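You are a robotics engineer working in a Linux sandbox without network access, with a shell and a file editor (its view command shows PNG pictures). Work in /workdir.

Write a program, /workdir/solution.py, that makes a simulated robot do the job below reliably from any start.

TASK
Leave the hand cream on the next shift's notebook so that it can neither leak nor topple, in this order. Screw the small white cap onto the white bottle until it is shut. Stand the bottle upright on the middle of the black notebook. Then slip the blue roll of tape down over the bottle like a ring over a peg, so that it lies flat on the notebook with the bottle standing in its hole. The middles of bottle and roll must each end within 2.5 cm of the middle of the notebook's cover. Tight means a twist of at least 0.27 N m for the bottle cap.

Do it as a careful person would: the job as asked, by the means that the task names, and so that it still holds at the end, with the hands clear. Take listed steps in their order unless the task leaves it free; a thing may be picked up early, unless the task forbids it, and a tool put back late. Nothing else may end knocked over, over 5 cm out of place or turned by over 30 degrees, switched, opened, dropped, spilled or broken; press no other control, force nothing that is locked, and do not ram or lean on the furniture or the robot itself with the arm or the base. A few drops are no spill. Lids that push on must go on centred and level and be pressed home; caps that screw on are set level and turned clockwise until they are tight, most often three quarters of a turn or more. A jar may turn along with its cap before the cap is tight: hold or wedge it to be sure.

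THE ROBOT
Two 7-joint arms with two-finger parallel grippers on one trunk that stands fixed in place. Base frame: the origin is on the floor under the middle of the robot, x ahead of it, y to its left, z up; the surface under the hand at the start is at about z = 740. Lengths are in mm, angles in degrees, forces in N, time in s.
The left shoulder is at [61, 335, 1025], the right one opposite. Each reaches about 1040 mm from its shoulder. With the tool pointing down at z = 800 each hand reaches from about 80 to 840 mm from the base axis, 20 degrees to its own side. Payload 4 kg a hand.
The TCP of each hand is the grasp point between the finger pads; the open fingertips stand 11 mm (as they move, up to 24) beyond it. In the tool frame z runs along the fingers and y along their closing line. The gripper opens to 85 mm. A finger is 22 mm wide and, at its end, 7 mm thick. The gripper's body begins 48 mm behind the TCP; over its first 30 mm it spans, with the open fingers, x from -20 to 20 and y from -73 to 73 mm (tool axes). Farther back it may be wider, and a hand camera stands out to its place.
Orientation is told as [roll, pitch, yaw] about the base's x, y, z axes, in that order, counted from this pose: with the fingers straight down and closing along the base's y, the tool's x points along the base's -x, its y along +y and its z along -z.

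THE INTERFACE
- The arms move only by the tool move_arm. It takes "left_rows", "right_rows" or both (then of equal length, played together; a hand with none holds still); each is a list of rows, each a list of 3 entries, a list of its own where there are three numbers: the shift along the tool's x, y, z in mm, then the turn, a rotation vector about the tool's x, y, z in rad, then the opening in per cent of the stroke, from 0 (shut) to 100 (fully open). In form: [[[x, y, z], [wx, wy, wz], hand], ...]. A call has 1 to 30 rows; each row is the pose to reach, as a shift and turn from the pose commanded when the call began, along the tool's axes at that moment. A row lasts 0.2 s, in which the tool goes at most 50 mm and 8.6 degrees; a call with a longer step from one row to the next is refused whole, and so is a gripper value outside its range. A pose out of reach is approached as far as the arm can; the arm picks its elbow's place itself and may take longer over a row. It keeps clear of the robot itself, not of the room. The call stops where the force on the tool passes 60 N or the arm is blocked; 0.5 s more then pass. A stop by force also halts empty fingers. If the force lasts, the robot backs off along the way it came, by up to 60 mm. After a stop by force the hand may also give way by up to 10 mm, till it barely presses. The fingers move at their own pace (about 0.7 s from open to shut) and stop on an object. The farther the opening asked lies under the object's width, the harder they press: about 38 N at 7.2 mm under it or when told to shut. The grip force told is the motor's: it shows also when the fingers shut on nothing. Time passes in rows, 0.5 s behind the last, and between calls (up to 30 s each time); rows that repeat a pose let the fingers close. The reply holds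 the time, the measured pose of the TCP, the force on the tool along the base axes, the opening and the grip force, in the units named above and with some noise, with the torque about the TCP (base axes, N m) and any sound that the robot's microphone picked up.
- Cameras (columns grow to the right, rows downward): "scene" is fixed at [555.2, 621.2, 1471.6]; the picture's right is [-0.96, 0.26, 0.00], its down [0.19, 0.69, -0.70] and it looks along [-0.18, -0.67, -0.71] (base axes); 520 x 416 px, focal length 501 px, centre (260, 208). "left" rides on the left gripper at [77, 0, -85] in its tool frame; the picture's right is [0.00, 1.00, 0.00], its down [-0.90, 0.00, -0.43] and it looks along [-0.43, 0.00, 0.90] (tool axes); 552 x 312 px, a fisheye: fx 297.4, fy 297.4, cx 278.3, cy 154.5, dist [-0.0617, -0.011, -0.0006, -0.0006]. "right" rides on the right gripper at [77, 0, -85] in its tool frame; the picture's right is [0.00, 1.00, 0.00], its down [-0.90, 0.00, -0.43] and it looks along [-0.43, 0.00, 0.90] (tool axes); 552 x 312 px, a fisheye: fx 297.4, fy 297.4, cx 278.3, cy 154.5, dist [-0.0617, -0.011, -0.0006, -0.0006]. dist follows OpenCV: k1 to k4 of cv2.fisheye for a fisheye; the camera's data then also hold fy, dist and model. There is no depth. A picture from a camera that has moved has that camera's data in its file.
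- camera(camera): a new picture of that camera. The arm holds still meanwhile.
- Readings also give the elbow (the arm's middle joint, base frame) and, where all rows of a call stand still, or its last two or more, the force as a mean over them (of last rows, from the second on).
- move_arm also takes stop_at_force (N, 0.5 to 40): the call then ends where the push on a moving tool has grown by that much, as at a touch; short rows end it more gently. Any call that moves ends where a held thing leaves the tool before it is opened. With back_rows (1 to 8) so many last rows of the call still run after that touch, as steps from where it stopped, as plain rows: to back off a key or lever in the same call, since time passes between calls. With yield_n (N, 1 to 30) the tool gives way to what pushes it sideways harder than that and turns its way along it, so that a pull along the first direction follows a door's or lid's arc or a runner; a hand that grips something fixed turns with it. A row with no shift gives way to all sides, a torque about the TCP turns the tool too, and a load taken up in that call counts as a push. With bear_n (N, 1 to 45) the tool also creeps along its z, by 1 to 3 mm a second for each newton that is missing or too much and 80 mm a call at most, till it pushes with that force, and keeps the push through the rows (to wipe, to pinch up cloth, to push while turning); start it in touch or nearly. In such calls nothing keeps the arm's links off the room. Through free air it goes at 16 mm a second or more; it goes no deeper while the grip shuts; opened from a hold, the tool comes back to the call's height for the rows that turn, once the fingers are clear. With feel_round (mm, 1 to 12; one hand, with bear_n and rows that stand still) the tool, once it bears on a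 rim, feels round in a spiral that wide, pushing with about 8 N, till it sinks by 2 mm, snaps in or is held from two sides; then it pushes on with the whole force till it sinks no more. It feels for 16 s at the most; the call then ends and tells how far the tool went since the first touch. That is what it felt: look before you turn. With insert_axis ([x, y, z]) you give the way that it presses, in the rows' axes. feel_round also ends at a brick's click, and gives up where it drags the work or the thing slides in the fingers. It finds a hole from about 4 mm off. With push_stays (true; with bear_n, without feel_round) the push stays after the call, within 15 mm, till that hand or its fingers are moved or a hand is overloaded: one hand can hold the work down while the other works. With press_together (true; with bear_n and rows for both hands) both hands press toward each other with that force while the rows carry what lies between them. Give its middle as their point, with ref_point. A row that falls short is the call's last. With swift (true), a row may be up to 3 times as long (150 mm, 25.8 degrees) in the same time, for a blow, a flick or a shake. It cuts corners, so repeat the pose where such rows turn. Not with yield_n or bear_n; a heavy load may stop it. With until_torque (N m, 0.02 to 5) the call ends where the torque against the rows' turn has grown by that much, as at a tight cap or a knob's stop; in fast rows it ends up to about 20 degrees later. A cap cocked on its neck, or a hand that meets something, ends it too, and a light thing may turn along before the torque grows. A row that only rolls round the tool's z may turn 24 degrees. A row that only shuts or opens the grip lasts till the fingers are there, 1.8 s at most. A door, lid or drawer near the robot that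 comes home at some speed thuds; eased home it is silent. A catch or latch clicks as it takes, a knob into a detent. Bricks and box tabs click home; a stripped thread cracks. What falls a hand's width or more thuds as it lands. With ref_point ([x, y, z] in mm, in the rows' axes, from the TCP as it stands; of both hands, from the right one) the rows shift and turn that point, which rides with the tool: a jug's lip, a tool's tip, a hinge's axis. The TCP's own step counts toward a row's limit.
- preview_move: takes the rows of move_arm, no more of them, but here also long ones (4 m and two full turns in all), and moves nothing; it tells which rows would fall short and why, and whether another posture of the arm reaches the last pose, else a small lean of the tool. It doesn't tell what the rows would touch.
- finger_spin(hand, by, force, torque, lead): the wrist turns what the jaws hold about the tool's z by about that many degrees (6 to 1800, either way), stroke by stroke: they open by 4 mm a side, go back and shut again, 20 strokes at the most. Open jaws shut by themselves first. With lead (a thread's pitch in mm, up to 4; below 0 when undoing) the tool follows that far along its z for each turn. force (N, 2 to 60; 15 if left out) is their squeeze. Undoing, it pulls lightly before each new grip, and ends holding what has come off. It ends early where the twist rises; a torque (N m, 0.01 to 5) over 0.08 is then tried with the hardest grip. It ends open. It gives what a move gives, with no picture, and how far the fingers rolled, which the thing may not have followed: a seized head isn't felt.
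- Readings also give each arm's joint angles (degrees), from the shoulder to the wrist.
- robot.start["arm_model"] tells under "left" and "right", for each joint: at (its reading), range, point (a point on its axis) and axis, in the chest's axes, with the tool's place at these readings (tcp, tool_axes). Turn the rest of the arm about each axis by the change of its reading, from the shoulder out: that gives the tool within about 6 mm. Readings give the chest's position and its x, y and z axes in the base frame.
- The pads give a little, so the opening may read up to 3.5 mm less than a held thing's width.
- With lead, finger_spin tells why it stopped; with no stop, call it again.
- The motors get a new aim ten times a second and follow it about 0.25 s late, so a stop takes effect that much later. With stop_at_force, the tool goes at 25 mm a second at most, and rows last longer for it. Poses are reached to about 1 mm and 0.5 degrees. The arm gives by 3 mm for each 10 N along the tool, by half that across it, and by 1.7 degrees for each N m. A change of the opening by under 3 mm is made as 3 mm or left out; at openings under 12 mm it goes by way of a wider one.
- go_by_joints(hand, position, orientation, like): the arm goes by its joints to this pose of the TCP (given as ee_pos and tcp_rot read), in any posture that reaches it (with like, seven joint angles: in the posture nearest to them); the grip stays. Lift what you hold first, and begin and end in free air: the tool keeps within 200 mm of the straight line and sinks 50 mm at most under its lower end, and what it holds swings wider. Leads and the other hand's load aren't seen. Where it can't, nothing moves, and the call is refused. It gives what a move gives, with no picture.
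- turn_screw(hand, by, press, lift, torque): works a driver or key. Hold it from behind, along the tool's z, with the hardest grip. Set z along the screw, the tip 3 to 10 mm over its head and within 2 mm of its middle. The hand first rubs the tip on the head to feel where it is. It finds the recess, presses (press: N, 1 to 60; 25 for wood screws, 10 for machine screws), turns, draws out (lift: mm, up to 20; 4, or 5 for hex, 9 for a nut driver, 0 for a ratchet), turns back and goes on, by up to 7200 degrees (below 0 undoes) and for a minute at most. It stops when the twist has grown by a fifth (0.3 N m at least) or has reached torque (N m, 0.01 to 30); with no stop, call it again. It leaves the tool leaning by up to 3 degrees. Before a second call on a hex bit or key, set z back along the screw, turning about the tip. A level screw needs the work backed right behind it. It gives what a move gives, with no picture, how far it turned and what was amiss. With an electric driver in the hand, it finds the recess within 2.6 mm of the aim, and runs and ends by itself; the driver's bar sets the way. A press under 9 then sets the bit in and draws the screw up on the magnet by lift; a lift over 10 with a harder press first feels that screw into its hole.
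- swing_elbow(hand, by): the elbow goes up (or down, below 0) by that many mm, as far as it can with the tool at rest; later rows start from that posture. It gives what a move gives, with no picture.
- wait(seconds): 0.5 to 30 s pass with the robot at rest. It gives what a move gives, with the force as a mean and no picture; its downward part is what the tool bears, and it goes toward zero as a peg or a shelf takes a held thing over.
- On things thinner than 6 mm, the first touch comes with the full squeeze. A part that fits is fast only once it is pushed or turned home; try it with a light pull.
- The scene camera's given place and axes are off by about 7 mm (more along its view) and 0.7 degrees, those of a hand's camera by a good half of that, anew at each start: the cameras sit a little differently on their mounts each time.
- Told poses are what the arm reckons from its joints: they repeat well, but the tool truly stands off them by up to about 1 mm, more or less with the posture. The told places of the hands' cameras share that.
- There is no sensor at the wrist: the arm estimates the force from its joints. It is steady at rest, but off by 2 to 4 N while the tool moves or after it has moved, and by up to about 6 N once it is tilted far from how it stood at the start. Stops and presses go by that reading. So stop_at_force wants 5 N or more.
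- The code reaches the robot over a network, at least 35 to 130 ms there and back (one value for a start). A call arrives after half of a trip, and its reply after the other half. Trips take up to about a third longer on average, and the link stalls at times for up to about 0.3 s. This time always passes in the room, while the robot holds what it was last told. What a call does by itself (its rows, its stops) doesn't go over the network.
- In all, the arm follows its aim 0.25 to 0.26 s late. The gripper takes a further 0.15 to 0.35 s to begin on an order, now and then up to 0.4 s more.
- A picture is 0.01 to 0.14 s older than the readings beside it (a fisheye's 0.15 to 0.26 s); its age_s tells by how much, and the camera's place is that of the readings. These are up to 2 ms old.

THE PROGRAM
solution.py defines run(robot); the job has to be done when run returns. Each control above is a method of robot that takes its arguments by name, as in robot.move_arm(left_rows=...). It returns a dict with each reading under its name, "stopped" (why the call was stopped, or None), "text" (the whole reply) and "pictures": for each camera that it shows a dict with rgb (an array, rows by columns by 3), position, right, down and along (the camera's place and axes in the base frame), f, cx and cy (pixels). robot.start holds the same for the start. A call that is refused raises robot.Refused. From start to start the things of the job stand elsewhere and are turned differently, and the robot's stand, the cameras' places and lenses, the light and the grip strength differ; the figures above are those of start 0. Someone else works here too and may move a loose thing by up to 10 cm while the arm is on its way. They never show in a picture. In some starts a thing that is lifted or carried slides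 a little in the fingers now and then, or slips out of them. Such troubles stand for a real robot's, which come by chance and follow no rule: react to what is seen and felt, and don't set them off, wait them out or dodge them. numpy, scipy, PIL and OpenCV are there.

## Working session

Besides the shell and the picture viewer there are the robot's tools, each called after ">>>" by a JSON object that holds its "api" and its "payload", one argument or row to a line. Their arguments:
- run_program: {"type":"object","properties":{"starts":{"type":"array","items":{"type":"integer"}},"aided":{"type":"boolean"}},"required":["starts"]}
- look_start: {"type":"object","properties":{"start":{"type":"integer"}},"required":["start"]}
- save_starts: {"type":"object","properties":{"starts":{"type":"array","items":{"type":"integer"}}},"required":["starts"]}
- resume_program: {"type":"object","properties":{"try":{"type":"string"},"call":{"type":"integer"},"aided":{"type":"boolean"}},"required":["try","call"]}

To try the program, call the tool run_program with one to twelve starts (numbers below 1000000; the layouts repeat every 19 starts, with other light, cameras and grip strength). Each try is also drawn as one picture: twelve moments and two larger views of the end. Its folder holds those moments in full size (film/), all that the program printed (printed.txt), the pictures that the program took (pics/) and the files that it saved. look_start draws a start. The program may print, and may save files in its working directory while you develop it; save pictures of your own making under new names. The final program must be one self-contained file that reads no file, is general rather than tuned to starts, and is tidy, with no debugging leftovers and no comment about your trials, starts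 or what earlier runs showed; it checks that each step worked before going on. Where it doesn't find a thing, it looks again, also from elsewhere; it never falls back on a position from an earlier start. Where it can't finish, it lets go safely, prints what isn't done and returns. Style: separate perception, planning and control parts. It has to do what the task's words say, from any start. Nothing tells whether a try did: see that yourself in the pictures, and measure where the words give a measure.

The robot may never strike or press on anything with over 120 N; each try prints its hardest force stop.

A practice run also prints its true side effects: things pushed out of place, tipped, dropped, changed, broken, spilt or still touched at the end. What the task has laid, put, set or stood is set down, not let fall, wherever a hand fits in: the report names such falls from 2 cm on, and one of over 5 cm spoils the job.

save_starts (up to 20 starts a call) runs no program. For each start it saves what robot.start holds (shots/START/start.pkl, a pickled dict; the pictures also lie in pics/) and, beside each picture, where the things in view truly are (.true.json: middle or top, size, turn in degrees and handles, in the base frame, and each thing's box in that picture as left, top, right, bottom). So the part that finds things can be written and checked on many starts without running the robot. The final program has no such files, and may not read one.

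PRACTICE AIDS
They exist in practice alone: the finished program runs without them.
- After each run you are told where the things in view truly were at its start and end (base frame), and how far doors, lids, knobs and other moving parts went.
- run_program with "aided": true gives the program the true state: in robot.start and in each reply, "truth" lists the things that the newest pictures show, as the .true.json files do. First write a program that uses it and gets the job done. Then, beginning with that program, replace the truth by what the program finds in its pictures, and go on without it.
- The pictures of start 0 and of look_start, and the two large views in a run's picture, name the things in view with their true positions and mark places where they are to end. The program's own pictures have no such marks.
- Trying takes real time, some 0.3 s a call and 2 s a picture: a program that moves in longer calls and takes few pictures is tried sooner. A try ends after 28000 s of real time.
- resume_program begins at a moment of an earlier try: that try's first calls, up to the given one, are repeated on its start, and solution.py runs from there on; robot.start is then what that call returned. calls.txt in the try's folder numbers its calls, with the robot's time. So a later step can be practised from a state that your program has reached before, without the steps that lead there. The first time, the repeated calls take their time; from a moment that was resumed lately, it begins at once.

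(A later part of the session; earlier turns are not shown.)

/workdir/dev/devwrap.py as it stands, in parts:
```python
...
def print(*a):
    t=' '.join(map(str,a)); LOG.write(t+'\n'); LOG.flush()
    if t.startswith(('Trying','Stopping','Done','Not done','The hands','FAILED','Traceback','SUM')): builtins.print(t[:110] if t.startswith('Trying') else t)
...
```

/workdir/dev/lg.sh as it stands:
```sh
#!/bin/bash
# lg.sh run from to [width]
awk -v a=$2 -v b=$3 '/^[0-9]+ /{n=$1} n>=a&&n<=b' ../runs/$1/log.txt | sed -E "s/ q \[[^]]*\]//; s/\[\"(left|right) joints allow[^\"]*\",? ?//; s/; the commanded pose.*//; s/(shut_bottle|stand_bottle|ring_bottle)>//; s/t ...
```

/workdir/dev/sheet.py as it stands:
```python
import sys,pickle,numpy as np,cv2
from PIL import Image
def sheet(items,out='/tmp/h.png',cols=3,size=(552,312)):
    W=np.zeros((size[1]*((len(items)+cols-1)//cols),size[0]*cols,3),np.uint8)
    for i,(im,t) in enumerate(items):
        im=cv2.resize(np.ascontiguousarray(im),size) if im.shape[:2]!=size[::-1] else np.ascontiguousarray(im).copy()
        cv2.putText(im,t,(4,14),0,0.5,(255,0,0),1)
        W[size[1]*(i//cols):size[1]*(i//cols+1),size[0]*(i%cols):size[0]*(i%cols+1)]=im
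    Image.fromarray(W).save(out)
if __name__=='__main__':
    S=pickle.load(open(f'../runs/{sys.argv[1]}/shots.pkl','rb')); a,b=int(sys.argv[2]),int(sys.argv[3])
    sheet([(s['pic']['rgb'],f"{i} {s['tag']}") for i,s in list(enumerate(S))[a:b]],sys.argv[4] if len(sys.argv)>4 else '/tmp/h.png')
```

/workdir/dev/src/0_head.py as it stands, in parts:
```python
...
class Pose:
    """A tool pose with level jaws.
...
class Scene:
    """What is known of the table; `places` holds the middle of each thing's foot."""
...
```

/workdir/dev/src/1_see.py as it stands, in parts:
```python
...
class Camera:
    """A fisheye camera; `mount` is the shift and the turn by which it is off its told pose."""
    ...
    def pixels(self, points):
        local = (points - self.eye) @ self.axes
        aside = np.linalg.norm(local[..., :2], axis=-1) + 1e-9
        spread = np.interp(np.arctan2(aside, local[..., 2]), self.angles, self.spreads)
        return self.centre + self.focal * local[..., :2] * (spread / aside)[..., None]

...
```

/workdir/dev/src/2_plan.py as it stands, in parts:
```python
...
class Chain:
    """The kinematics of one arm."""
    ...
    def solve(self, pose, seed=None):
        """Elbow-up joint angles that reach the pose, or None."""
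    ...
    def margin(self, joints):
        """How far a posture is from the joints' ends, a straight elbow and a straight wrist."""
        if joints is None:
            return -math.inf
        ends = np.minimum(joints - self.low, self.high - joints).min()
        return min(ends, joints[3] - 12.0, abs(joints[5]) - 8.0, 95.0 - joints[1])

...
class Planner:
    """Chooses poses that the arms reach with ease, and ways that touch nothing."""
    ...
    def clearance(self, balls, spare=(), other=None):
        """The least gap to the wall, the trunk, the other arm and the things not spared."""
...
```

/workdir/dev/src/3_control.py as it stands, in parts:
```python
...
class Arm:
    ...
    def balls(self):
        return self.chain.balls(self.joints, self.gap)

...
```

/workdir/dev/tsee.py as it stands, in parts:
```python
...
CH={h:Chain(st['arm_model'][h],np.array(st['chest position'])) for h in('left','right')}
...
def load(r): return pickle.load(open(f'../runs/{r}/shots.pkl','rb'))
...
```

>>> {"api": "run_program", "payload": {
  "starts": [22,26,27,28,29,31],
  "aided": true
}}

```text
start 22: the program ran to its end; ended at 1483 s after 824 calls; force stops 0; side effects: none; picture: runs/009_start22/film.png
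truly, at the start (base frame, mm): hand cream bottle middle [462.0, 147.0, 781.0], turned -89.0 degrees; notebook middle [576.0, -96.0, 746.0], turned -122.0 degrees; masking tape middle [452.0, -526.0, 752.0], turned 156.0 degrees; bottle cap middle [510.0, 220.0, 747.0], turned 90.0 degrees
truly, at the end (base frame, mm): hand cream bottle middle [436.0, 149.0, 781.0], turned -73.0 degrees; notebook middle [576.0, -96.0, 746.0], turned -122.0 degrees; masking tape middle [452.0, -526.0, 752.0], turned 156.0 degrees; bottle cap middle [471.0, 204.0, 747.0], turned 163.0 degrees
Trying again: the cap has slid in the fingers.
Trying again: the cap has slid in the fingers.
Trying again: the cap has slid in the fingers.
Trying again: the cap has slid in the fingers.
Trying again: the cap has slid in the fingers.
Trying again: the cap has slid in the fingers.
Trying again: the cap has slid in the fingers.
Trying again: the cap has slid in the fingers.
Trying again: the cap has slid in the fingers.
Trying again: the cap has slid in the fingers.
Trying again: the cap did not go over the neck.
Trying again: the cap did not go over the neck.
Trying again: the cap did not go over the neck.
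Trying again: the cap did not go over the neck.
Trying again: the cap has slid in the fingers.
Trying again: the cap did not go over the neck.
Trying again: the cap did not go over the neck.
Trying again: the cap did not go over the neck.
Trying again: the cap did not go over the neck.
Trying again: the cap has slid in the fingers.
Stopping: there were too many setbacks.
Not done: the cap is not screwed tight; the bottle does not stand on the middle of the notebook; the roll does not lie round the bottle.
SUM calls 824 pics 216 time 1483.0 wall 770.0 mount [ 2.7  0.3 -3.8 -0.   0.1  0.2] [ 0.4  0.  -0.7  0.   0.   0. ]

start 26: the program ran to its end; ended at 330 s after 222 calls; force stops 0; side effects: none; picture: runs/009_start26/film.png
truly, at the start (base frame, mm): hand cream bottle middle [722.0, 257.0, 781.0], turned 110.0 degrees; notebook middle [541.0, -43.0, 746.0], turned -133.0 degrees; masking tape middle [701.0, -358.0, 752.0], turned 128.0 degrees; bottle cap middle [560.0, 320.0, 747.0], turned 90.0 degrees
truly, at the end (base frame, mm): hand cream bottle middle [541.0, -42.0, 794.0], turned 156.0 degrees; notebook middle [541.0, -43.0, 746.0], turned -133.0 degrees; masking tape middle [534.0, -46.0, 765.0], turned 171.0 degrees; bottle cap middle [541.0, -42.0, 833.0], turned -139.0 degrees
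Trying again: the bottle has slid in the fingers.
Done: the cap is tight, the bottle stands 2 mm and the roll lies 8 mm from the notebook's middle.
SUM calls 222 pics 63 time 330.0 wall 822.0 mount [ 1.7  1.1  5.4 -0.   0.1  0.2] [ 3.   0.1 -1.6  0.   0.   0. ]

start 27: the program ran to its end; ended at 264 s after 173 calls; force stops 0; side effects: none; picture: runs/009_start27/film.png
truly, at the start (base frame, mm): hand cream bottle middle [474.0, -51.0, 781.0], turned -3.0 degrees; notebook middle [677.0, 98.0, 746.0], turned 146.0 degrees; masking tape middle [245.0, -209.0, 752.0], turned -164.0 degrees; bottle cap middle [510.0, 270.0, 747.0], turned 90.0 degrees
truly, at the end (base frame, mm): hand cream bottle middle [678.0, 102.0, 794.0], turned -38.0 degrees; notebook middle [677.0, 98.0, 746.0], turned 146.0 degrees; masking tape middle [677.0, 92.0, 765.0], turned 76.0 degrees; bottle cap middle [678.0, 102.0, 833.0], turned -163.0 degrees
Done: the cap is tight, the bottle stands 4 mm and the roll lies 7 mm from the notebook's middle.
SUM calls 173 pics 47 time 264.1 wall 770.0 mount [ 1.   3.2  3.6 -0.1  0.  -0.3] [ 3.9 -2.6  9.4  0.   0.   0. ]

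start 28: the program ran to its end; ended at 691 s after 415 calls; force stops 0; side effects: none; picture: runs/009_start28/film.png
truly, at the start (base frame, mm): hand cream bottle middle [459.0, 190.0, 781.0], turned 99.0 degrees; notebook middle [483.0, -123.0, 746.0], turned 132.0 degrees; masking tape middle [643.0, -383.0, 752.0], turned -43.0 degrees; bottle cap middle [510.0, 270.0, 747.0], turned 90.0 degrees
truly, at the end (base frame, mm): hand cream bottle middle [479.0, 194.0, 781.0], turned 100.0 degrees; notebook middle [483.0, -123.0, 746.0], turned 132.0 degrees; masking tape middle [643.0, -383.0, 752.0], turned -43.0 degrees; bottle cap middle [550.0, 255.0, 755.0], turned -50.0 degrees
Trying again: the cap has slid in the fingers.
Trying again: the cap has slid in the fingers.
Trying again: the cap has slid in the fingers.
Trying again: the cap has slid in the fingers.
Trying again: the cap has slid in the fingers.
Trying again: the cap has slid in the fingers.
Trying again: the cap has slid in the fingers.
Trying again: the left hand was stopped in row 7 (left hand): the held thing left the tool; the commanded pose
Trying again: the cap has slid in the fingers.
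Trying again: the left hand was stopped in row 13 (left hand): the held thing left the tool; the commanded pos
Stopping: the cap could not be found.
Not done: the cap is not screwed tight; the bottle does not stand on the middle of the notebook; the roll does not lie round the bottle.
SUM calls 415 pics 110 time 691.0 wall 758.0 mount [ -4.9   6.8 -15.1  -0.1  -0.1  -0.5] [ 0.4  0.1 -0.2  0.   0.   0. ]

start 29: the program ran to its end; ended at 291 s after 219 calls; force stops 0; side effects: none; picture: runs/009_start29/film.png
truly, at the start (base frame, mm): hand cream bottle middle [288.0, 132.0, 781.0], turned -25.0 degrees; notebook middle [628.0, -217.0, 746.0], turned 27.0 degrees; masking tape middle [333.0, -299.0, 752.0], turned -131.0 degrees; bottle cap middle [510.0, 220.0, 747.0], turned 90.0 degrees
truly, at the end (base frame, mm): hand cream bottle middle [622.0, -209.0, 794.0], turned -68.0 degrees; notebook middle [628.0, -217.0, 746.0], turned 27.0 degrees; masking tape middle [633.0, -211.0, 765.0], turned -131.0 degrees; bottle cap middle [622.0, -209.0, 833.0], turned -142.0 degrees
Done: the cap is tight, the bottle stands 8 mm and the roll lies 6 mm from the notebook's middle.
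SUM calls 219 pics 72 time 290.4 wall 770.0 mount [ 1.4  0.9  1.7 -0.   0.   0. ] [-1.5 -2.  -4.3  0.   0.   0. ]

start 31: the program ran to its end; ended at 282 s after 190 calls; force stops 0; side effects: none; picture: runs/009_start31/film.png
truly, at the start (base frame, mm): hand cream bottle middle [467.0, 354.0, 781.0], turned 118.0 degrees; notebook middle [566.0, 2.0, 746.0], turned 102.0 degrees; masking tape middle [674.0, -350.0, 752.0], turned 164.0 degrees; bottle cap middle [510.0, 270.0, 747.0], turned 90.0 degrees
truly, at the end (base frame, mm): hand cream bottle middle [566.0, 3.0, 794.0], turned 164.0 degrees; notebook middle [566.0, 2.0, 746.0], turned 102.0 degrees; masking tape middle [576.0, 2.0, 765.0], turned -162.0 degrees; bottle cap middle [566.0, 3.0, 833.0], turned -67.0 degrees
Done: the cap is tight, the bottle stands 1 mm and the roll lies 10 mm from the notebook's middle.
SUM calls 190 pics 54 time 282.1 wall 774.0 mount [ 1.4  1.8 -1.7 -0.1  0.1  0.6] [-7.2  0.4 -2.   0.   0.   0. ]
```

```bash
cd /workdir/dev; for r in 22 28; do echo == $r; grep -E '^(track cap|track mouth|Trying)|^ +T cap|(carry|lift|seat_cap) (mo|go)' ../runs/009_start$r/log.txt | sed -E "s/ q \[[^]]*\]//; s/(shut_bottle|stand_bottle|ring_bottle)>//; s/\.0([],])/\1/g; s/, /,/g; s/ F \[[^]]*\]//; s/ +/ /g" | sed -n '4,62p' | cut -c1-105; done
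```

```text
== 22
track mouth [-0.4 0.5 -0.5] 0.7
track mouth [-1. -0.4 0. ] 0.75
track cap [-0.2 0.1 0. ] 0.82
 T cap [509,220,857] tilt 0 yaw 90.0
50 fetch_cap>lift>carry mo l 98.2 [509.3,220.2,876.4] [0.1,-0.1,-119.8] gap 29.1 
track cap [-2.7 -4.8 0. ] 0.25
Trying again: the cap has slid in the fingers.
 T cap [509,220,757] tilt 0 yaw 90.0
 T cap [510,221,747] tilt 0 yaw 90.0
track mouth [-1. 0.3 0. ] 0.7
track cap [-0.7 0.2 0. ] 0.82
 T cap [509,220,857] tilt 0 yaw 89.0
89 fetch_cap>lift>carry mo l 162.0 [508.4,220.4,876.6] [-0.1,-0.1,-120] gap 29.1 
track cap [-8.5 -6.3 0. ] 0.21
Trying again: the cap has slid in the fingers.
 T cap [508,221,756] tilt 0 yaw 89.0
 T cap [509,221,747] tilt 0 yaw 89.0
track mouth [-1.1 -0.1 0. ] 0.73
track cap [-0.7 0.1 0. ] 0.82
 T cap [509,222,858] tilt 0 yaw 89.0
128 fetch_cap>lift>carry mo l 226.9 [508.5,221.4,876.7] [0,-0.2,-119.9] gap 29.1 
track cap [-7.5 -1.3 0. ] 0.28
Trying again: the cap has slid in the fingers.
 T cap [508,222,757] tilt 0 yaw 89.0
 T cap [509,222,747] tilt 0 yaw 89.0
track mouth [-1.4 0. 0. ] 0.68
track cap [-0.9 0.4 0. ] 0.82
 T cap [508,223,858] tilt 0 yaw 88.0
167 fetch_cap>lift>carry mo l 290.6 [507.5,222.6,876.6] [-0.1,-0.2,-120.2] gap 29.1 
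track cap [-7.3 -2.8 0. ] 0.26
Trying again: the cap has slid in the fingers.
 T cap [508,223,757] tilt 0 yaw 88.0
 T cap [508,223,747] tilt 0 yaw 88.0
track mouth [-1.7 0.2 0. ] 0.72
track cap [-0.8 0.1 0. ] 0.82
 T cap [507,223,857] tilt 0 yaw 87.0
206 fetch_cap>lift>carry mo l 355.2 [507.3,222.6,876.5] [-0.1,-0.2,-120.1] gap 29.1 
track cap [-5.2 -3.6 0. ] 0.3
Trying again: the cap has slid in the fingers.
 T cap [507,223,757] tilt 0 yaw 87.0
 T cap [508,223,747] tilt 0 yaw 87.0
track mouth [-0.8 -0.2 0. ] 0.75
track cap [-0.6 0.3 0. ] 0.83
 T cap [507,223,857] tilt 0 yaw 87.0
245 fetch_cap>lift>carry mo l 419.6 [507.1,222.6,876.2] [-0.1,-0.3,-119.8] gap 28.8 
track cap [-3.1 -6.4 0. ] 0.29
Trying again: the cap has slid in the fingers.
 T cap [508,223,757] tilt 0 yaw 87.0
 T cap [508,223,747] tilt 0 yaw 87.0
track mouth [-0.2 -1.3 0. ] 0.82
track cap [-1. 0.3 0. ] 0.75
 T cap [507,223,857] tilt 0 yaw 87.0
284 fetch_cap>lift>carry mo l 483.5 [506.4,223.3,876.3] [0,-0.2,-120.1] gap 29.1 
track cap [-2.7 -8. 0. ] 0.24
Trying again: the cap has slid in the fingers.
 T cap [507,223,756] tilt 0 yaw 87.0
 T cap [507,224,747] tilt 0 yaw 87.0
track mouth [-0.3 -0.3 0. ] 0.82
track cap [-0.7 0.2 0. ] 0.74
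== 28
track mouth [-0.4 0.2 -0. ] 0.73
track mouth [1.9 0.3 0. ] 0.75
track cap [-0.1 -1.3 0. ] 0.8
 T cap [511,269,858] tilt 0 yaw 90.0
51 fetch_cap>lift>carry mo l 99.5 [510.6,269.4,876.5] [-0.2,0.2,-120.1] gap 29.2 
track cap [ -4.6 -10.4 0. ] 0.19
Trying again: the cap has slid in the fingers.
 T cap [503,256,747] tilt 0 yaw 88.0
track mouth [ 2.3 -0. 0. ] 0.76
track cap [-0. -1. 0.] 0.79
 T cap [503,255,858] tilt 0 yaw 87.0
90 fetch_cap>lift>carry mo l 160.2 [503.3,255,876.5] [-0.2,-0.1,-120] gap 29.2 
track cap [-2.2 -4.1 0. ] 0.21
Trying again: the cap has slid in the fingers.
 T cap [504,255,759] tilt 0 yaw 86.0
 T cap [503,256,747] tilt 0 yaw 86.0
track mouth [2.2 0.3 0. ] 0.74
track cap [ 0.3 -1.1 0. ] 0.78
 T cap [504,255,857] tilt 0 yaw 87.0
129 fetch_cap>lift>carry mo l 223.5 [504,254.9,876.4] [-0.2,-0.2,-119.8] gap 29.2 
track cap [-2.3 -2.2 0. ] 0.23
Trying again: the cap has slid in the fingers.
 T cap [504,255,757] tilt 0 yaw 87.0
 T cap [504,255,747] tilt 0 yaw 87.0
track mouth [1.9 0.1 0. ] 0.77
track cap [ 0.4 -0.9 0. ] 0.79
 T cap [505,254,857] tilt 0 yaw 87.0
168 fetch_cap>lift>carry mo l 287.5 [504.5,254.1,876.5] [-0.2,-0.2,-120.2] gap 29.2 
track cap [-10.3 -6.7 0. ] 0.42
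Trying again: the cap has slid in the fingers.
 T cap [505,255,757] tilt 0 yaw 87.0
 T cap [504,255,747] tilt 0 yaw 87.0
track mouth [2.2 0.1 0. ] 0.77
track cap [-0. -0.8 0. ] 0.8
 T cap [506,254,857] tilt 0 yaw 87.0
207 fetch_cap>lift>carry mo l 352.2 [505.1,253.8,875.7] [0,-0.1,-120] gap 29.2 
track cap [-7.5 -6.3 0. ] 0.42
Trying again: the cap has slid in the fingers.
 T cap [505,254,758] tilt 0 yaw 87.0
 T cap [505,254,747] tilt 0 yaw 87.0
track mouth [2.5 0.8 0. ] 0.79
track cap [ 0.3 -1.1 0. ] 0.73
 T cap [506,254,857] tilt 0 yaw 87.0
246 fetch_cap>lift>carry mo l 415.5 [505.5,253.5,876.1] [0,-0.1,-119.8] gap 29.2 
track cap [-9.4 -5.1 0. ] 0.49
Trying again: the cap has slid in the fingers.
 T cap [506,253,757] tilt 0 yaw 87.0
 T cap [506,254,747] tilt 0 yaw 87.0
track mouth [ 2. -0.1 0. ] 0.78
track cap [ 0.4 -0.7 0. ] 0.78
 T cap [507,253,857] tilt 0 yaw 87.0
285 fetch_cap>lift>carry mo l 479.0 [506.5,252.5,876] [0.2,-0.2,-119.9] gap 29.2 
track cap [-9.1 -4.8 0. ] 0.44
Trying again: the cap has slid in the fingers.
 T cap [507,253,759] tilt 0 yaw 86.0
 T cap [507,253,747] tilt 0 yaw 86.0
track mouth [1.6 0.8 0. ] 0.76
track cap [ 0.1 -1.1 0. ] 0.79
 T cap [511,258,747] tilt 0 yaw 86.0
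```

```bash
cd /workdir/dev; cat > t1.py <<'E'
from tsee import *
from sheet import sheet
items=[]
for r in(22,28,26,27,29,31):
    S=load(f'009_start{r}')
    ss=[s for s in S if s['hand']=='left' and 'load_seen' in s['tag']]
    pick=ss[:2]+[s for s in ss if 'seat_cap' in s['tag']][:1]
    while len(pick)<3: pick.append(pick[-1])
    for s in pick: items.append((s['pic']['rgb'][130:312,140:420],f"{r} {s['tag'][12:40]}"))
sheet(items,cols=6,size=(280,182))
E
python t1.py; grep -h -A1 'PIC.*load_seen' ../runs/009_start{26,27,29,31}/log.txt | grep track | awk '{$1="";print}' | sed 's/ 0\. *\]/]/; s/  */ /g' | tr '\n' ';' | cut -c1-2600
```

```text
 mouth [0. 0.] 0.89; mouth [6.6 3.1] 0.05; mouth [ 0.2 -0.5] 0.89; mouth [-0.2 0.] 0.88; mouth [-0.3 -0.2] 0.85; mouth [0.5 0.4] 0.88; mouth [0.3 0.4] 0.89; mouth [ 0.9 -0.4] 0.89; cap [ 0.3 -0.3] 0.79; cap [ 0.1 -0.] 0.69; cap [ 0.3 -0.5] 0.83; lid [ 0.3 -0.7] 0.87; lid [ 0.1 -0.2] 0.82; lid [0.2 0.3] 0.81; lid [0.1 0.3] 0.83; lid [-0. 0.5] 0.84; lid [-0.6 0.4] 0.84; lid [-0.3 0.5] 0.85; lid [-0.1 0.1] 0.83; lid [-0. 0.1] 0.85; lid [ 0.2 -0.] 0.87; lid [0.4 0.6] 0.87; lid [-0.5 0.6] 0.9; lid [-0. 0.7] 0.91; lid [0.2 0.6] 0.92; lid [0.3 0.3] 0.9; lid [0.4 0.3] 0.88; lid [0.4 0.4] 0.88; lid [0.2 0.9] 0.87; lid [0.5 1.1] 0.9; lid [ 0.6 -0.1] 0.93; lid [0.7 0.4] 0.93; lid [ 0. -0.1] 0.94; lid [0.4 0.6] 0.93; lid [ 0.2 -0.] 0.94; roll [ 0. -1.6] 0.94; roll [-0.1 -0.3] 0.94; roll [ 0.7 -0.1] 0.95; cap [-0.5 0.8] 0.82; cap [-0.1 0.2] 0.82; cap [0.5 0.7] 0.83; lid [-0.1 -0.1] 0.92; lid [-0.1 0.] 0.89; lid [-0.1 -0.2] 0.89; lid [-0. 0.1] 0.87; lid [-0.1 -0.3] 0.86; lid [0.1 0.] 0.87; lid [ 0.1 -0.1] 0.87; lid [ 0.2 -0.2] 0.84; lid [-0.3 -0.1] 0.86; lid [ 0.1 -0.4] 0.85; lid [-0. -0.4] 0.86; lid [-0.1 -0.4] 0.84; lid [ 0.1 -0.5] 0.86;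 lid [-0.3 -0.5] 0.86; lid [-0.3 -0.2] 0.87; lid [-0.2 -0.9] 0.86; lid [-0.5 -0.5] 0.85; lid [-0.2 -0.6] 0.83; lid [-0.4 -0.7] 0.85; lid [-0.2 -0.7] 0.84; lid [-0.6 -0.7] 0.84; roll [-1. -0.8] 0.78; roll [0.6 0.5] 0.82; roll [-2. 0.] 0.95; mouth [-0. 0.] 0.9; mouth [-0.3 0.3] 0.93; mouth [-0.3 -0.1] 0.93; mouth [-0.4 0.1] 0.94; mouth [-0.4 0.7] 0.92; mouth [-0.1 0.3] 0.91; mouth [-0.7 0.9] 0.92; mouth [-0.6 0.8] 0.91; mouth [-0.9 0.4] 0.9; cap [-0.4 0.6] 0.82; cap [-0. -0.3] 0.9; cap [1.1 0.2] 0.83; lid [-0.8 0.7] 0.95; lid [-0. -0.1] 0.92; lid [ 0.2 -0.2] 0.91; lid [ 0.5 -0.3] 0.89; lid [ 0.3 -0.2] 0.88; lid [0.1 0.] 0.85; lid [ 0.1 -0.4] 0.85; lid [ 0.2 -0.] 0.83; lid [ 0.2 -0.1] 0.84; lid [0.3 0.1] 0.83; lid [ 0.1 -0.3] 0.83; lid [0.2 0.1] 0.82; lid [0.2 0.1] 0.82; lid [ 0.1 -0.6] 0.85; lid [-0.1 0.1] 0.85; lid [ 0.3 -0.1] 0.85; lid [0.1 0.4] 0.86; lid [0.2 0.3] 0.84; lid [ 0.2 -0.3] 0.85; lid [0.1 0.4] 0.86; lid [-0.1 0.] 0.83; lid [-0. 0.2] 0.85; lid [ 0.3 -0.3] 0.85; lid [0.1 0.2] 0.86; lid [-0. -0.1] 0.86; lid [ 0.5 -0.1] 0.85; lid [0.3 0.4] 0.86; lid [-0.1 0.3] 0.86; lid [0.3 0.] 0.85; lid [-0.1 -0.1] 0.86; lid [ 0.3 -0.4] 0.85; lid [ 0.2 -0.1] 0.85; lid [0. 0.1] 0.85; lid [ 0.4 -0.1] 0.85; lid [-0.1 0.1] 0.86; lid [ 0. -0.2] 0.86; roll [-0.8 -1.] 0.95; roll [-0.9 -0.2] 0.8; roll [0.1 0.3] 0.94; cap [-0.6 -1.] 0.83; cap [-0. -0.5] 0.91; cap [-0.3 0.] 0.79; lid [-0.9 0.3] 0.82; lid [0. 0.] 0.78; lid [ 0.4 -0.5] 0.8; lid [0.7 0
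```

View /tmp/h.png

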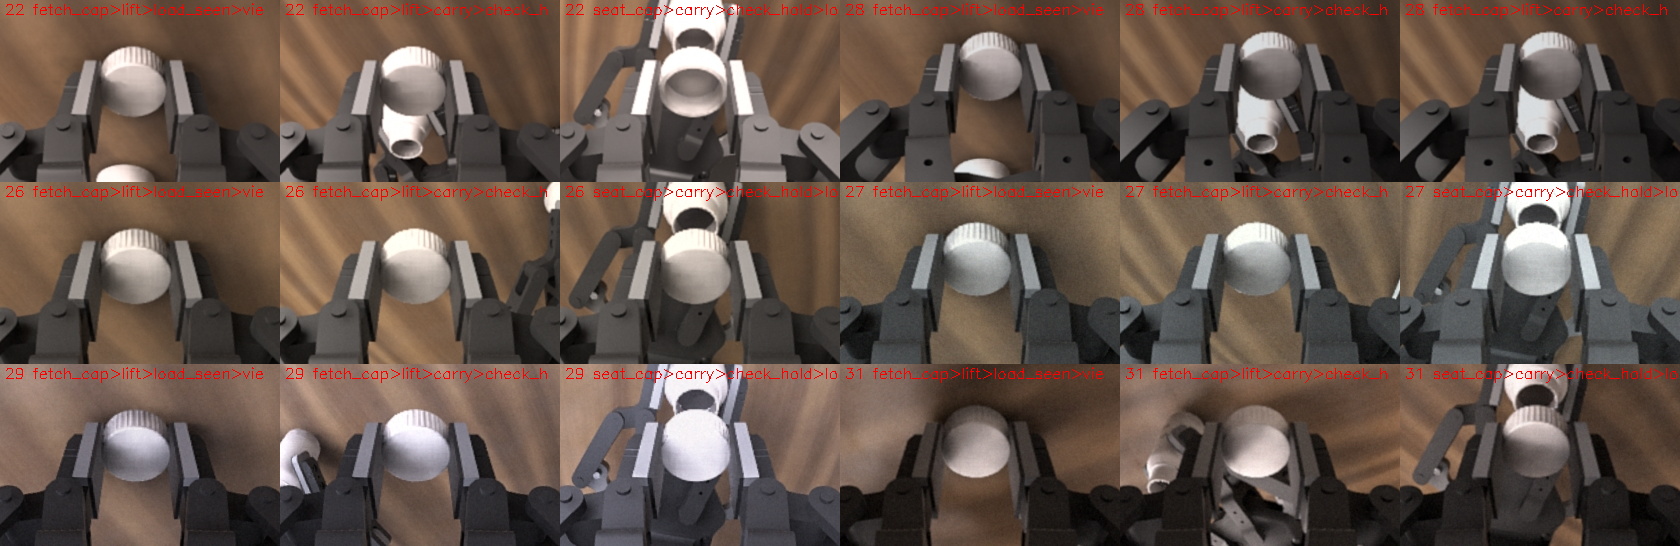

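```bash
cd /workdir/dev; for r in 22 28; do echo == $r; grep -E '^Trying|left the tool|^ +T cap.*tilt ([1-9][0-9]+|[3-9]) ' ../runs/009_start$r/log.txt | sed -E "s/ q \[[^]]*\]//; s/(shut_bottle|stand_bottle|ring_bottle)>//; s/\.0([],])/\1/g; s/, /,/g; s/ F \[[^]]*\]//; s/ +/ /g; s/Trying again: the //" | cut -c1-100 | uniq -c | head -42; done; ./lg.sh 009_start26 20 60 120 | grep -B4 -A9 '^Trying'
```

```text
== 22
     10 cap has slid in the fingers.
      1  T cap [474,200,747] tilt 179 yaw 168.0
      1 403 let_go>set_down mo l 680.9 [505.7,223.9,812.3] [-0.2,-0.1,-119.9] gap 0.0 stopped in row 15 (lef
      1  T cap [474,202,857] tilt 180 yaw 168.0
      1  T cap [446,149,857] tilt 180 yaw -167.0
      1  T cap [445,149,839] tilt 180 yaw -167.0
      1  T cap [446,149,830] tilt 180 yaw -167.0
      1  T cap [441,152,830] tilt 180 yaw -167.0
      1 cap did not go over the neck.
      1  T cap [441,155,853] tilt 180 yaw -167.0
      1  T cap [475,201,857] tilt 180 yaw 154.0
      1  T cap [475,201,757] tilt 180 yaw 154.0
      1  T cap [475,201,747] tilt 180 yaw 154.0
      1  T cap [475,201,858] tilt 180 yaw 154.0
      1  T cap [445,148,857] tilt 180 yaw 179.0
      1  T cap [444,149,839] tilt 180 yaw -180.0
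      1  T cap [445,148,830] tilt 180 yaw -180.0
      1  T cap [440,151,830] tilt 180 yaw -180.0
      1 cap did not go over the neck.
      1  T cap [439,153,853] tilt 180 yaw -179.0
      1  T cap [475,201,858] tilt 180 yaw 156.0
      1  T cap [475,201,757] tilt 180 yaw 156.0
      1  T cap [475,201,747] tilt 180 yaw 156.0
      1  T cap [474,202,857] tilt 180 yaw 166.0
      1  T cap [442,150,857] tilt 180 yaw -150.0
      1  T cap [442,149,839] tilt 180 yaw -150.0
      1  T cap [443,150,830] tilt 180 yaw -150.0
      1  T cap [438,153,830] tilt 180 yaw -150.0
      1 cap did not go over the neck.
      1  T cap [438,155,853] tilt 180 yaw -150.0
      1  T cap [474,201,857] tilt 180 yaw 166.0
      1  T cap [475,202,757] tilt 180 yaw 166.0
      1  T cap [475,202,747] tilt 180 yaw 166.0
      1  T cap [474,202,857] tilt 180 yaw 165.0
      1  T cap [441,149,857] tilt 180 yaw -151.0
      1  T cap [441,150,838] tilt 180 yaw -151.0
      1  T cap [441,149,830] tilt 180 yaw -151.0
      1  T cap [436,152,830] tilt 180 yaw -151.0
      1 cap did not go over the neck.
      1  T cap [436,154,853] tilt 180 yaw -152.0
      1  T cap [474,202,857] tilt 180 yaw 163.0
      1  T cap [473,202,747] tilt 180 yaw 163.0
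== 28
      1 cap has slid in the fingers.
      1 53 let_go>set_down mo l 103.9 [510.6,269.8,792.5] [-0.3,0.2,-120.1] gap 0.0 stopped in row 19 (left 
      6 cap has slid in the fingers.
      1 324 fetch_cap>lift>carry mo l 543.1 [507.4,252.6,824.3] [0.1,-0.1,-119.8] gap 0.0 stopped in row 7 (
      1 left hand was stopped in row 7 (left hand): the held thing left the tool; the commanded pose is now 
      1 cap has slid in the fingers.
      1  T cap [545,261,755] tilt 90 yaw 130.0
      1 398 fetch_cap>lift>carry mo l 659.9 [512.8,256.2,876.1] [0,-0.1,-119.9] gap 0.0 stopped in row 13 (l
      1 left hand was stopped in row 13 (left hand): the held thing left the tool; the commanded pose is now
      1  T cap [550,255,755] tilt 90 yaw -50.0
track mouth [0. 0. 0.] 0.89
41 lift>carry mo r 85.9 [716.4,252.7,809.7] [-0.2,68.1,-140.4] F [2,2.6,0.8] gap 36.5  
42 PIC 12 right lift>carry>check_hold>load_seen>view
track mouth [6.6 3.1 0. ] 0.05
Trying again: the bottle has slid in the fingers.
43 let_go>set_down mo r 87.4 [716.4,253,809.8] [-0.1,68.2,-140.3] F [1.9,2.7,1.5] gap 36.5 stopped in row 2 (right hand)
44 let_go>release mo r 88.8 [716.3,253.1,809.6] [-0.1,68.1,-140.3] F [2.1,2.4,0.2] gap 61.9  
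45 let_go>release mo r 90.8 [692.6,233.2,822] [-0.1,68.2,-140.3] F [2.6,2.5,1.4] gap 61.9  
46 let_go>release mo r 92.6 [693.1,233.5,899.7] [-0.1,68.1,-140.4] F [-0.6,3.2,-2.5] gap 61.9  
49 PIC 13 left search>look>view
    note bottle [719.2 258.5 740. ] err [-0.8  1.5]
60 PIC 14 left hold_bottle>inspect>look>view
    note bottle [720.6 257.2 740. ] err [0.6 0.2]
```

```bash
cd /workdir/dev; cat > t1.py <<'E'
from tsee import *
from sheet import sheet
items=[]
def crop(s,t):
    v=Camera(s['pic'],s['mount']); c=np.array(s['truth']['cap']['centre'],float); u=v.pixels(c); d=np.linalg.norm(c-v.eye); r=int(297*32/d)
    im=cv2.copyMakeBorder(s['pic']['rgb'],200,200,200,200,cv2.BORDER_CONSTANT); x,y=(u+200).astype(int)
    if 0<u[0]<552 and 0<u[1]<312: items.append((cv2.resize(im[y-r:y+r,x-r:x+r],(200,200),interpolation=cv2.INTER_CUBIC),f"{t} d{d:.0f} t{s['truth']['cap']['tilt']}"))
S=load('009_start22'); fl=[s for s in S if s['hand']=='left' and s['truth']['cap']['tilt']>170]
for s in fl[:11]: crop(s,'22')
S=load('009_start28')
for s in [s for s in S if s['hand']=='left' and 60<s['truth']['cap']['tilt']<120]: crop(s,'28')
for r in(22,28,26,27,29,31):
    for s in [s for s in load(f'009_start{r}') if 'fetch_cap>measure' in s['tag']][:2]: crop(s,str(r))
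sheet(items[:32],cols=8,size=(200,200))
E
python t1.py
```

```text
(no output)
```

View /tmp/h.png

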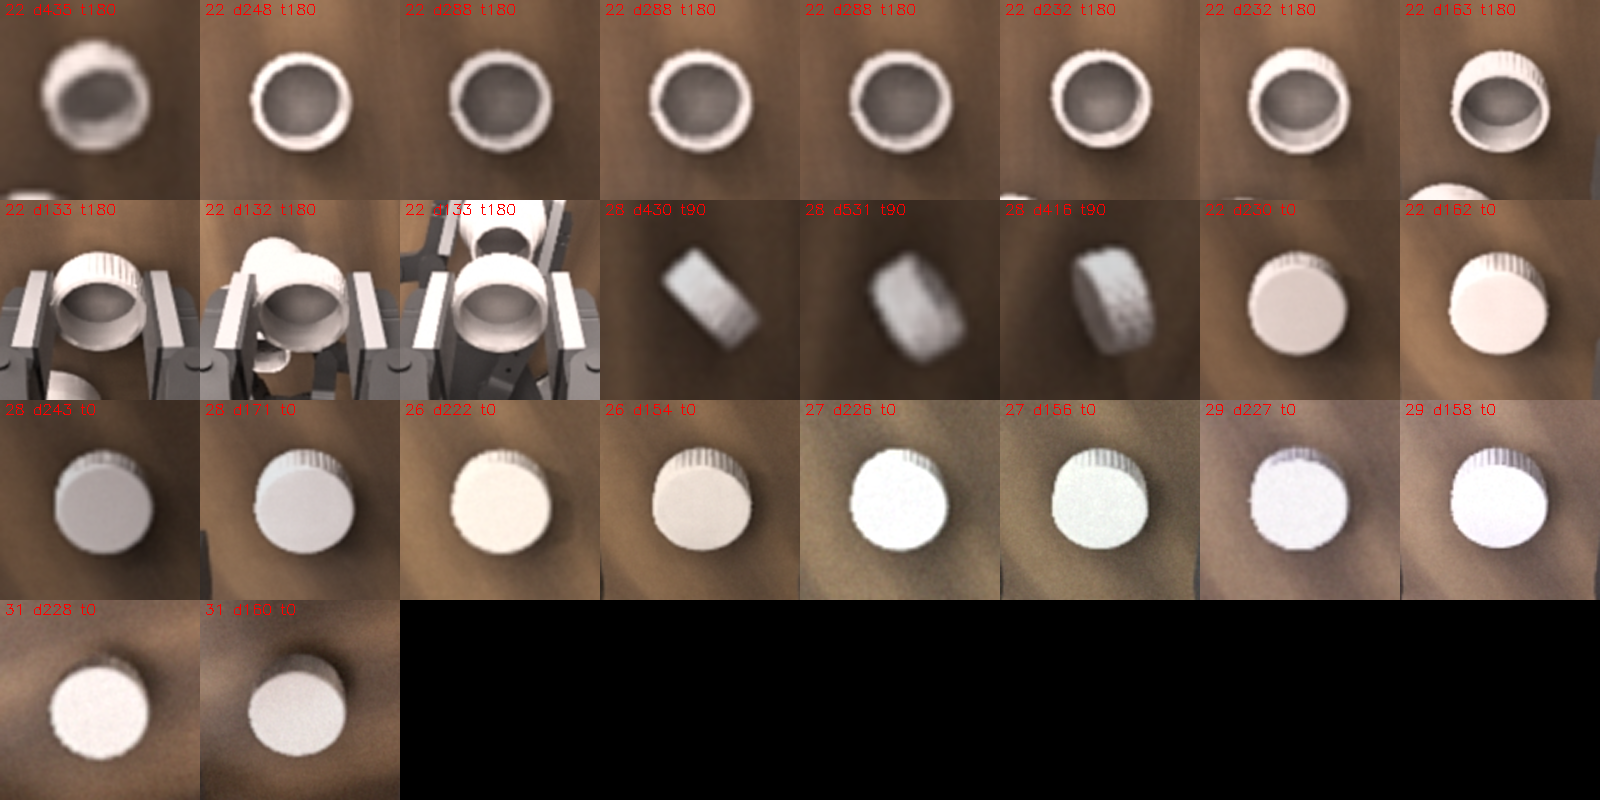

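```bash
cd /workdir/dev; cat > t2.py <<'E'
from tsee import *
sc=Scene(770,{}); P=Planner(CH,sc)
print(CH['left'].low,CH['left'].high)
def tab(h,pt,dip,seed=None):
    out=[]
    for az in range(-180,180,20):
        q=CH[h].solve(Pose(np.array(pt,float),az,dip),seed); m=CH[h].margin(q)
        room=P.clearance(CH[h].balls(q,50)) if q is not None else 0
        out.append('  .' if m<0 else '  w' if room<4 else f'{m:3.0f}')
    return ' '.join(out)
print('az',' '*22,' '.join(f'{a:3d}'[-3:] for a in range(-180,180,20)))
for pt in([510,230,765],[600,320,765],[400,150,765],[450,380,765]):
    for h in('left',):
        for dip,seed in((122,Chain.DOWN_POSTURE),(105,Chain.DOWN_POSTURE),(34,Chain.DOWN_POSTURE),(34,Chain.SIDE_POSTURE),(34,Chain.SIDE_POSTURE*[1,1,1,1,-1,1,1])):
            print(h[0],pt,f'{dip:3d}',seed[4:6].astype(int).tolist()[0]//10*10,'\t',tab(h,pt,dip,seed))
E
python t2.py
```

```text
[-175. -126. -175.    2. -175. -117. -175.] [175. 126. 175. 145. 175. 117. 175.]
az                        180 160 140 120 100 -80 -60 -40 -20   0  20  40  60  80 100 120 140 160
l [510, 230, 765] 122 20 	  12  17  27  38  42  38  34  31  30  30  32  35  39  34  19   6   9   9
l [510, 230, 765] 105 20 	  11  18  26  33  39  45  44  43  42  42  43  42  35  27  18  10   1   6
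l [510, 230, 765]  34 20 	   .   w  18  24  29  21   2   7   .   .   .   .   8  13  14   7   .   .
l [510, 230, 765]  34 70 	   .   .   9  19  30  34  21   6   .   .  10   .   9  14  21   8   .   .
l [510, 230, 765]  34 -70 	   .   w  19  25  30  18  21   6   .   .  10  25  33  29  21   8   .   .
l [600, 320, 765] 122 20 	  14  24  33  43  38  33  28   w   w   w   w   w  29  34  36  18   2   .
l [600, 320, 765] 105 20 	  15  21  28  36  43  40  38  35  34  34  34  36  38  40  33  24  17   .
l [600, 320, 765]  34 20 	   .   .   .   w  20  27  24  27  15   2   7   9  17  23  19   w   .   .
l [600, 320, 765]  34 70 	   .   .   .   w  21  28  33  27  15  10  16  29  33  24  20   w   .   .
l [600, 320, 765]  34 -70 	   .   .   .   w  21  28  33  27  15  10  16  29  33  27  20   w   .   .
l [400, 150, 765] 122 20 	   2  11  21  32  42  41  39  38  37  39  41  42  30  17   8   4   .   .
l [400, 150, 765] 105 20 	  14  18  23  28  33  38  41  43  42  39  34  27  20  11   2   .   1   8
l [400, 150, 765]  34 20 	  18  24  28  27  15   7   .   .   .   .   8   .   1   3   2   .   1  11
l [400, 150, 765]  34 70 	   .   6  16  28  30  14   .   .   .   .   8  26  33  30   4  15  11   3
l [400, 150, 765]  34 -70 	   .   6  26  24  12   7   .   .   .   .  10  26  33  30  22  15  11   3
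l [450, 380, 765] 122 20 	   .   .   6  15  26  36  43  40  38  37  37  38  41  40  27  14   8   3
l [450, 380, 765] 105 20 	   3   9  15  21  26  31  36  40  43  44  42  39  34  27  19  10   1   .
l [450, 380, 765]  34 20 	   3  11  19  25  29  26  10  11   .   .   .   0   3   .   3   4   2   .
l [450, 380, 765]  34 70 	   9   1   .   8  18  32  27  11   .   .   .   0   3  31  32   6  19  12
l [450, 380, 765]  34 -70 	   9   1   .  25  18  23   8  11   .   .   .   0  15  31  32  28  19  12
```

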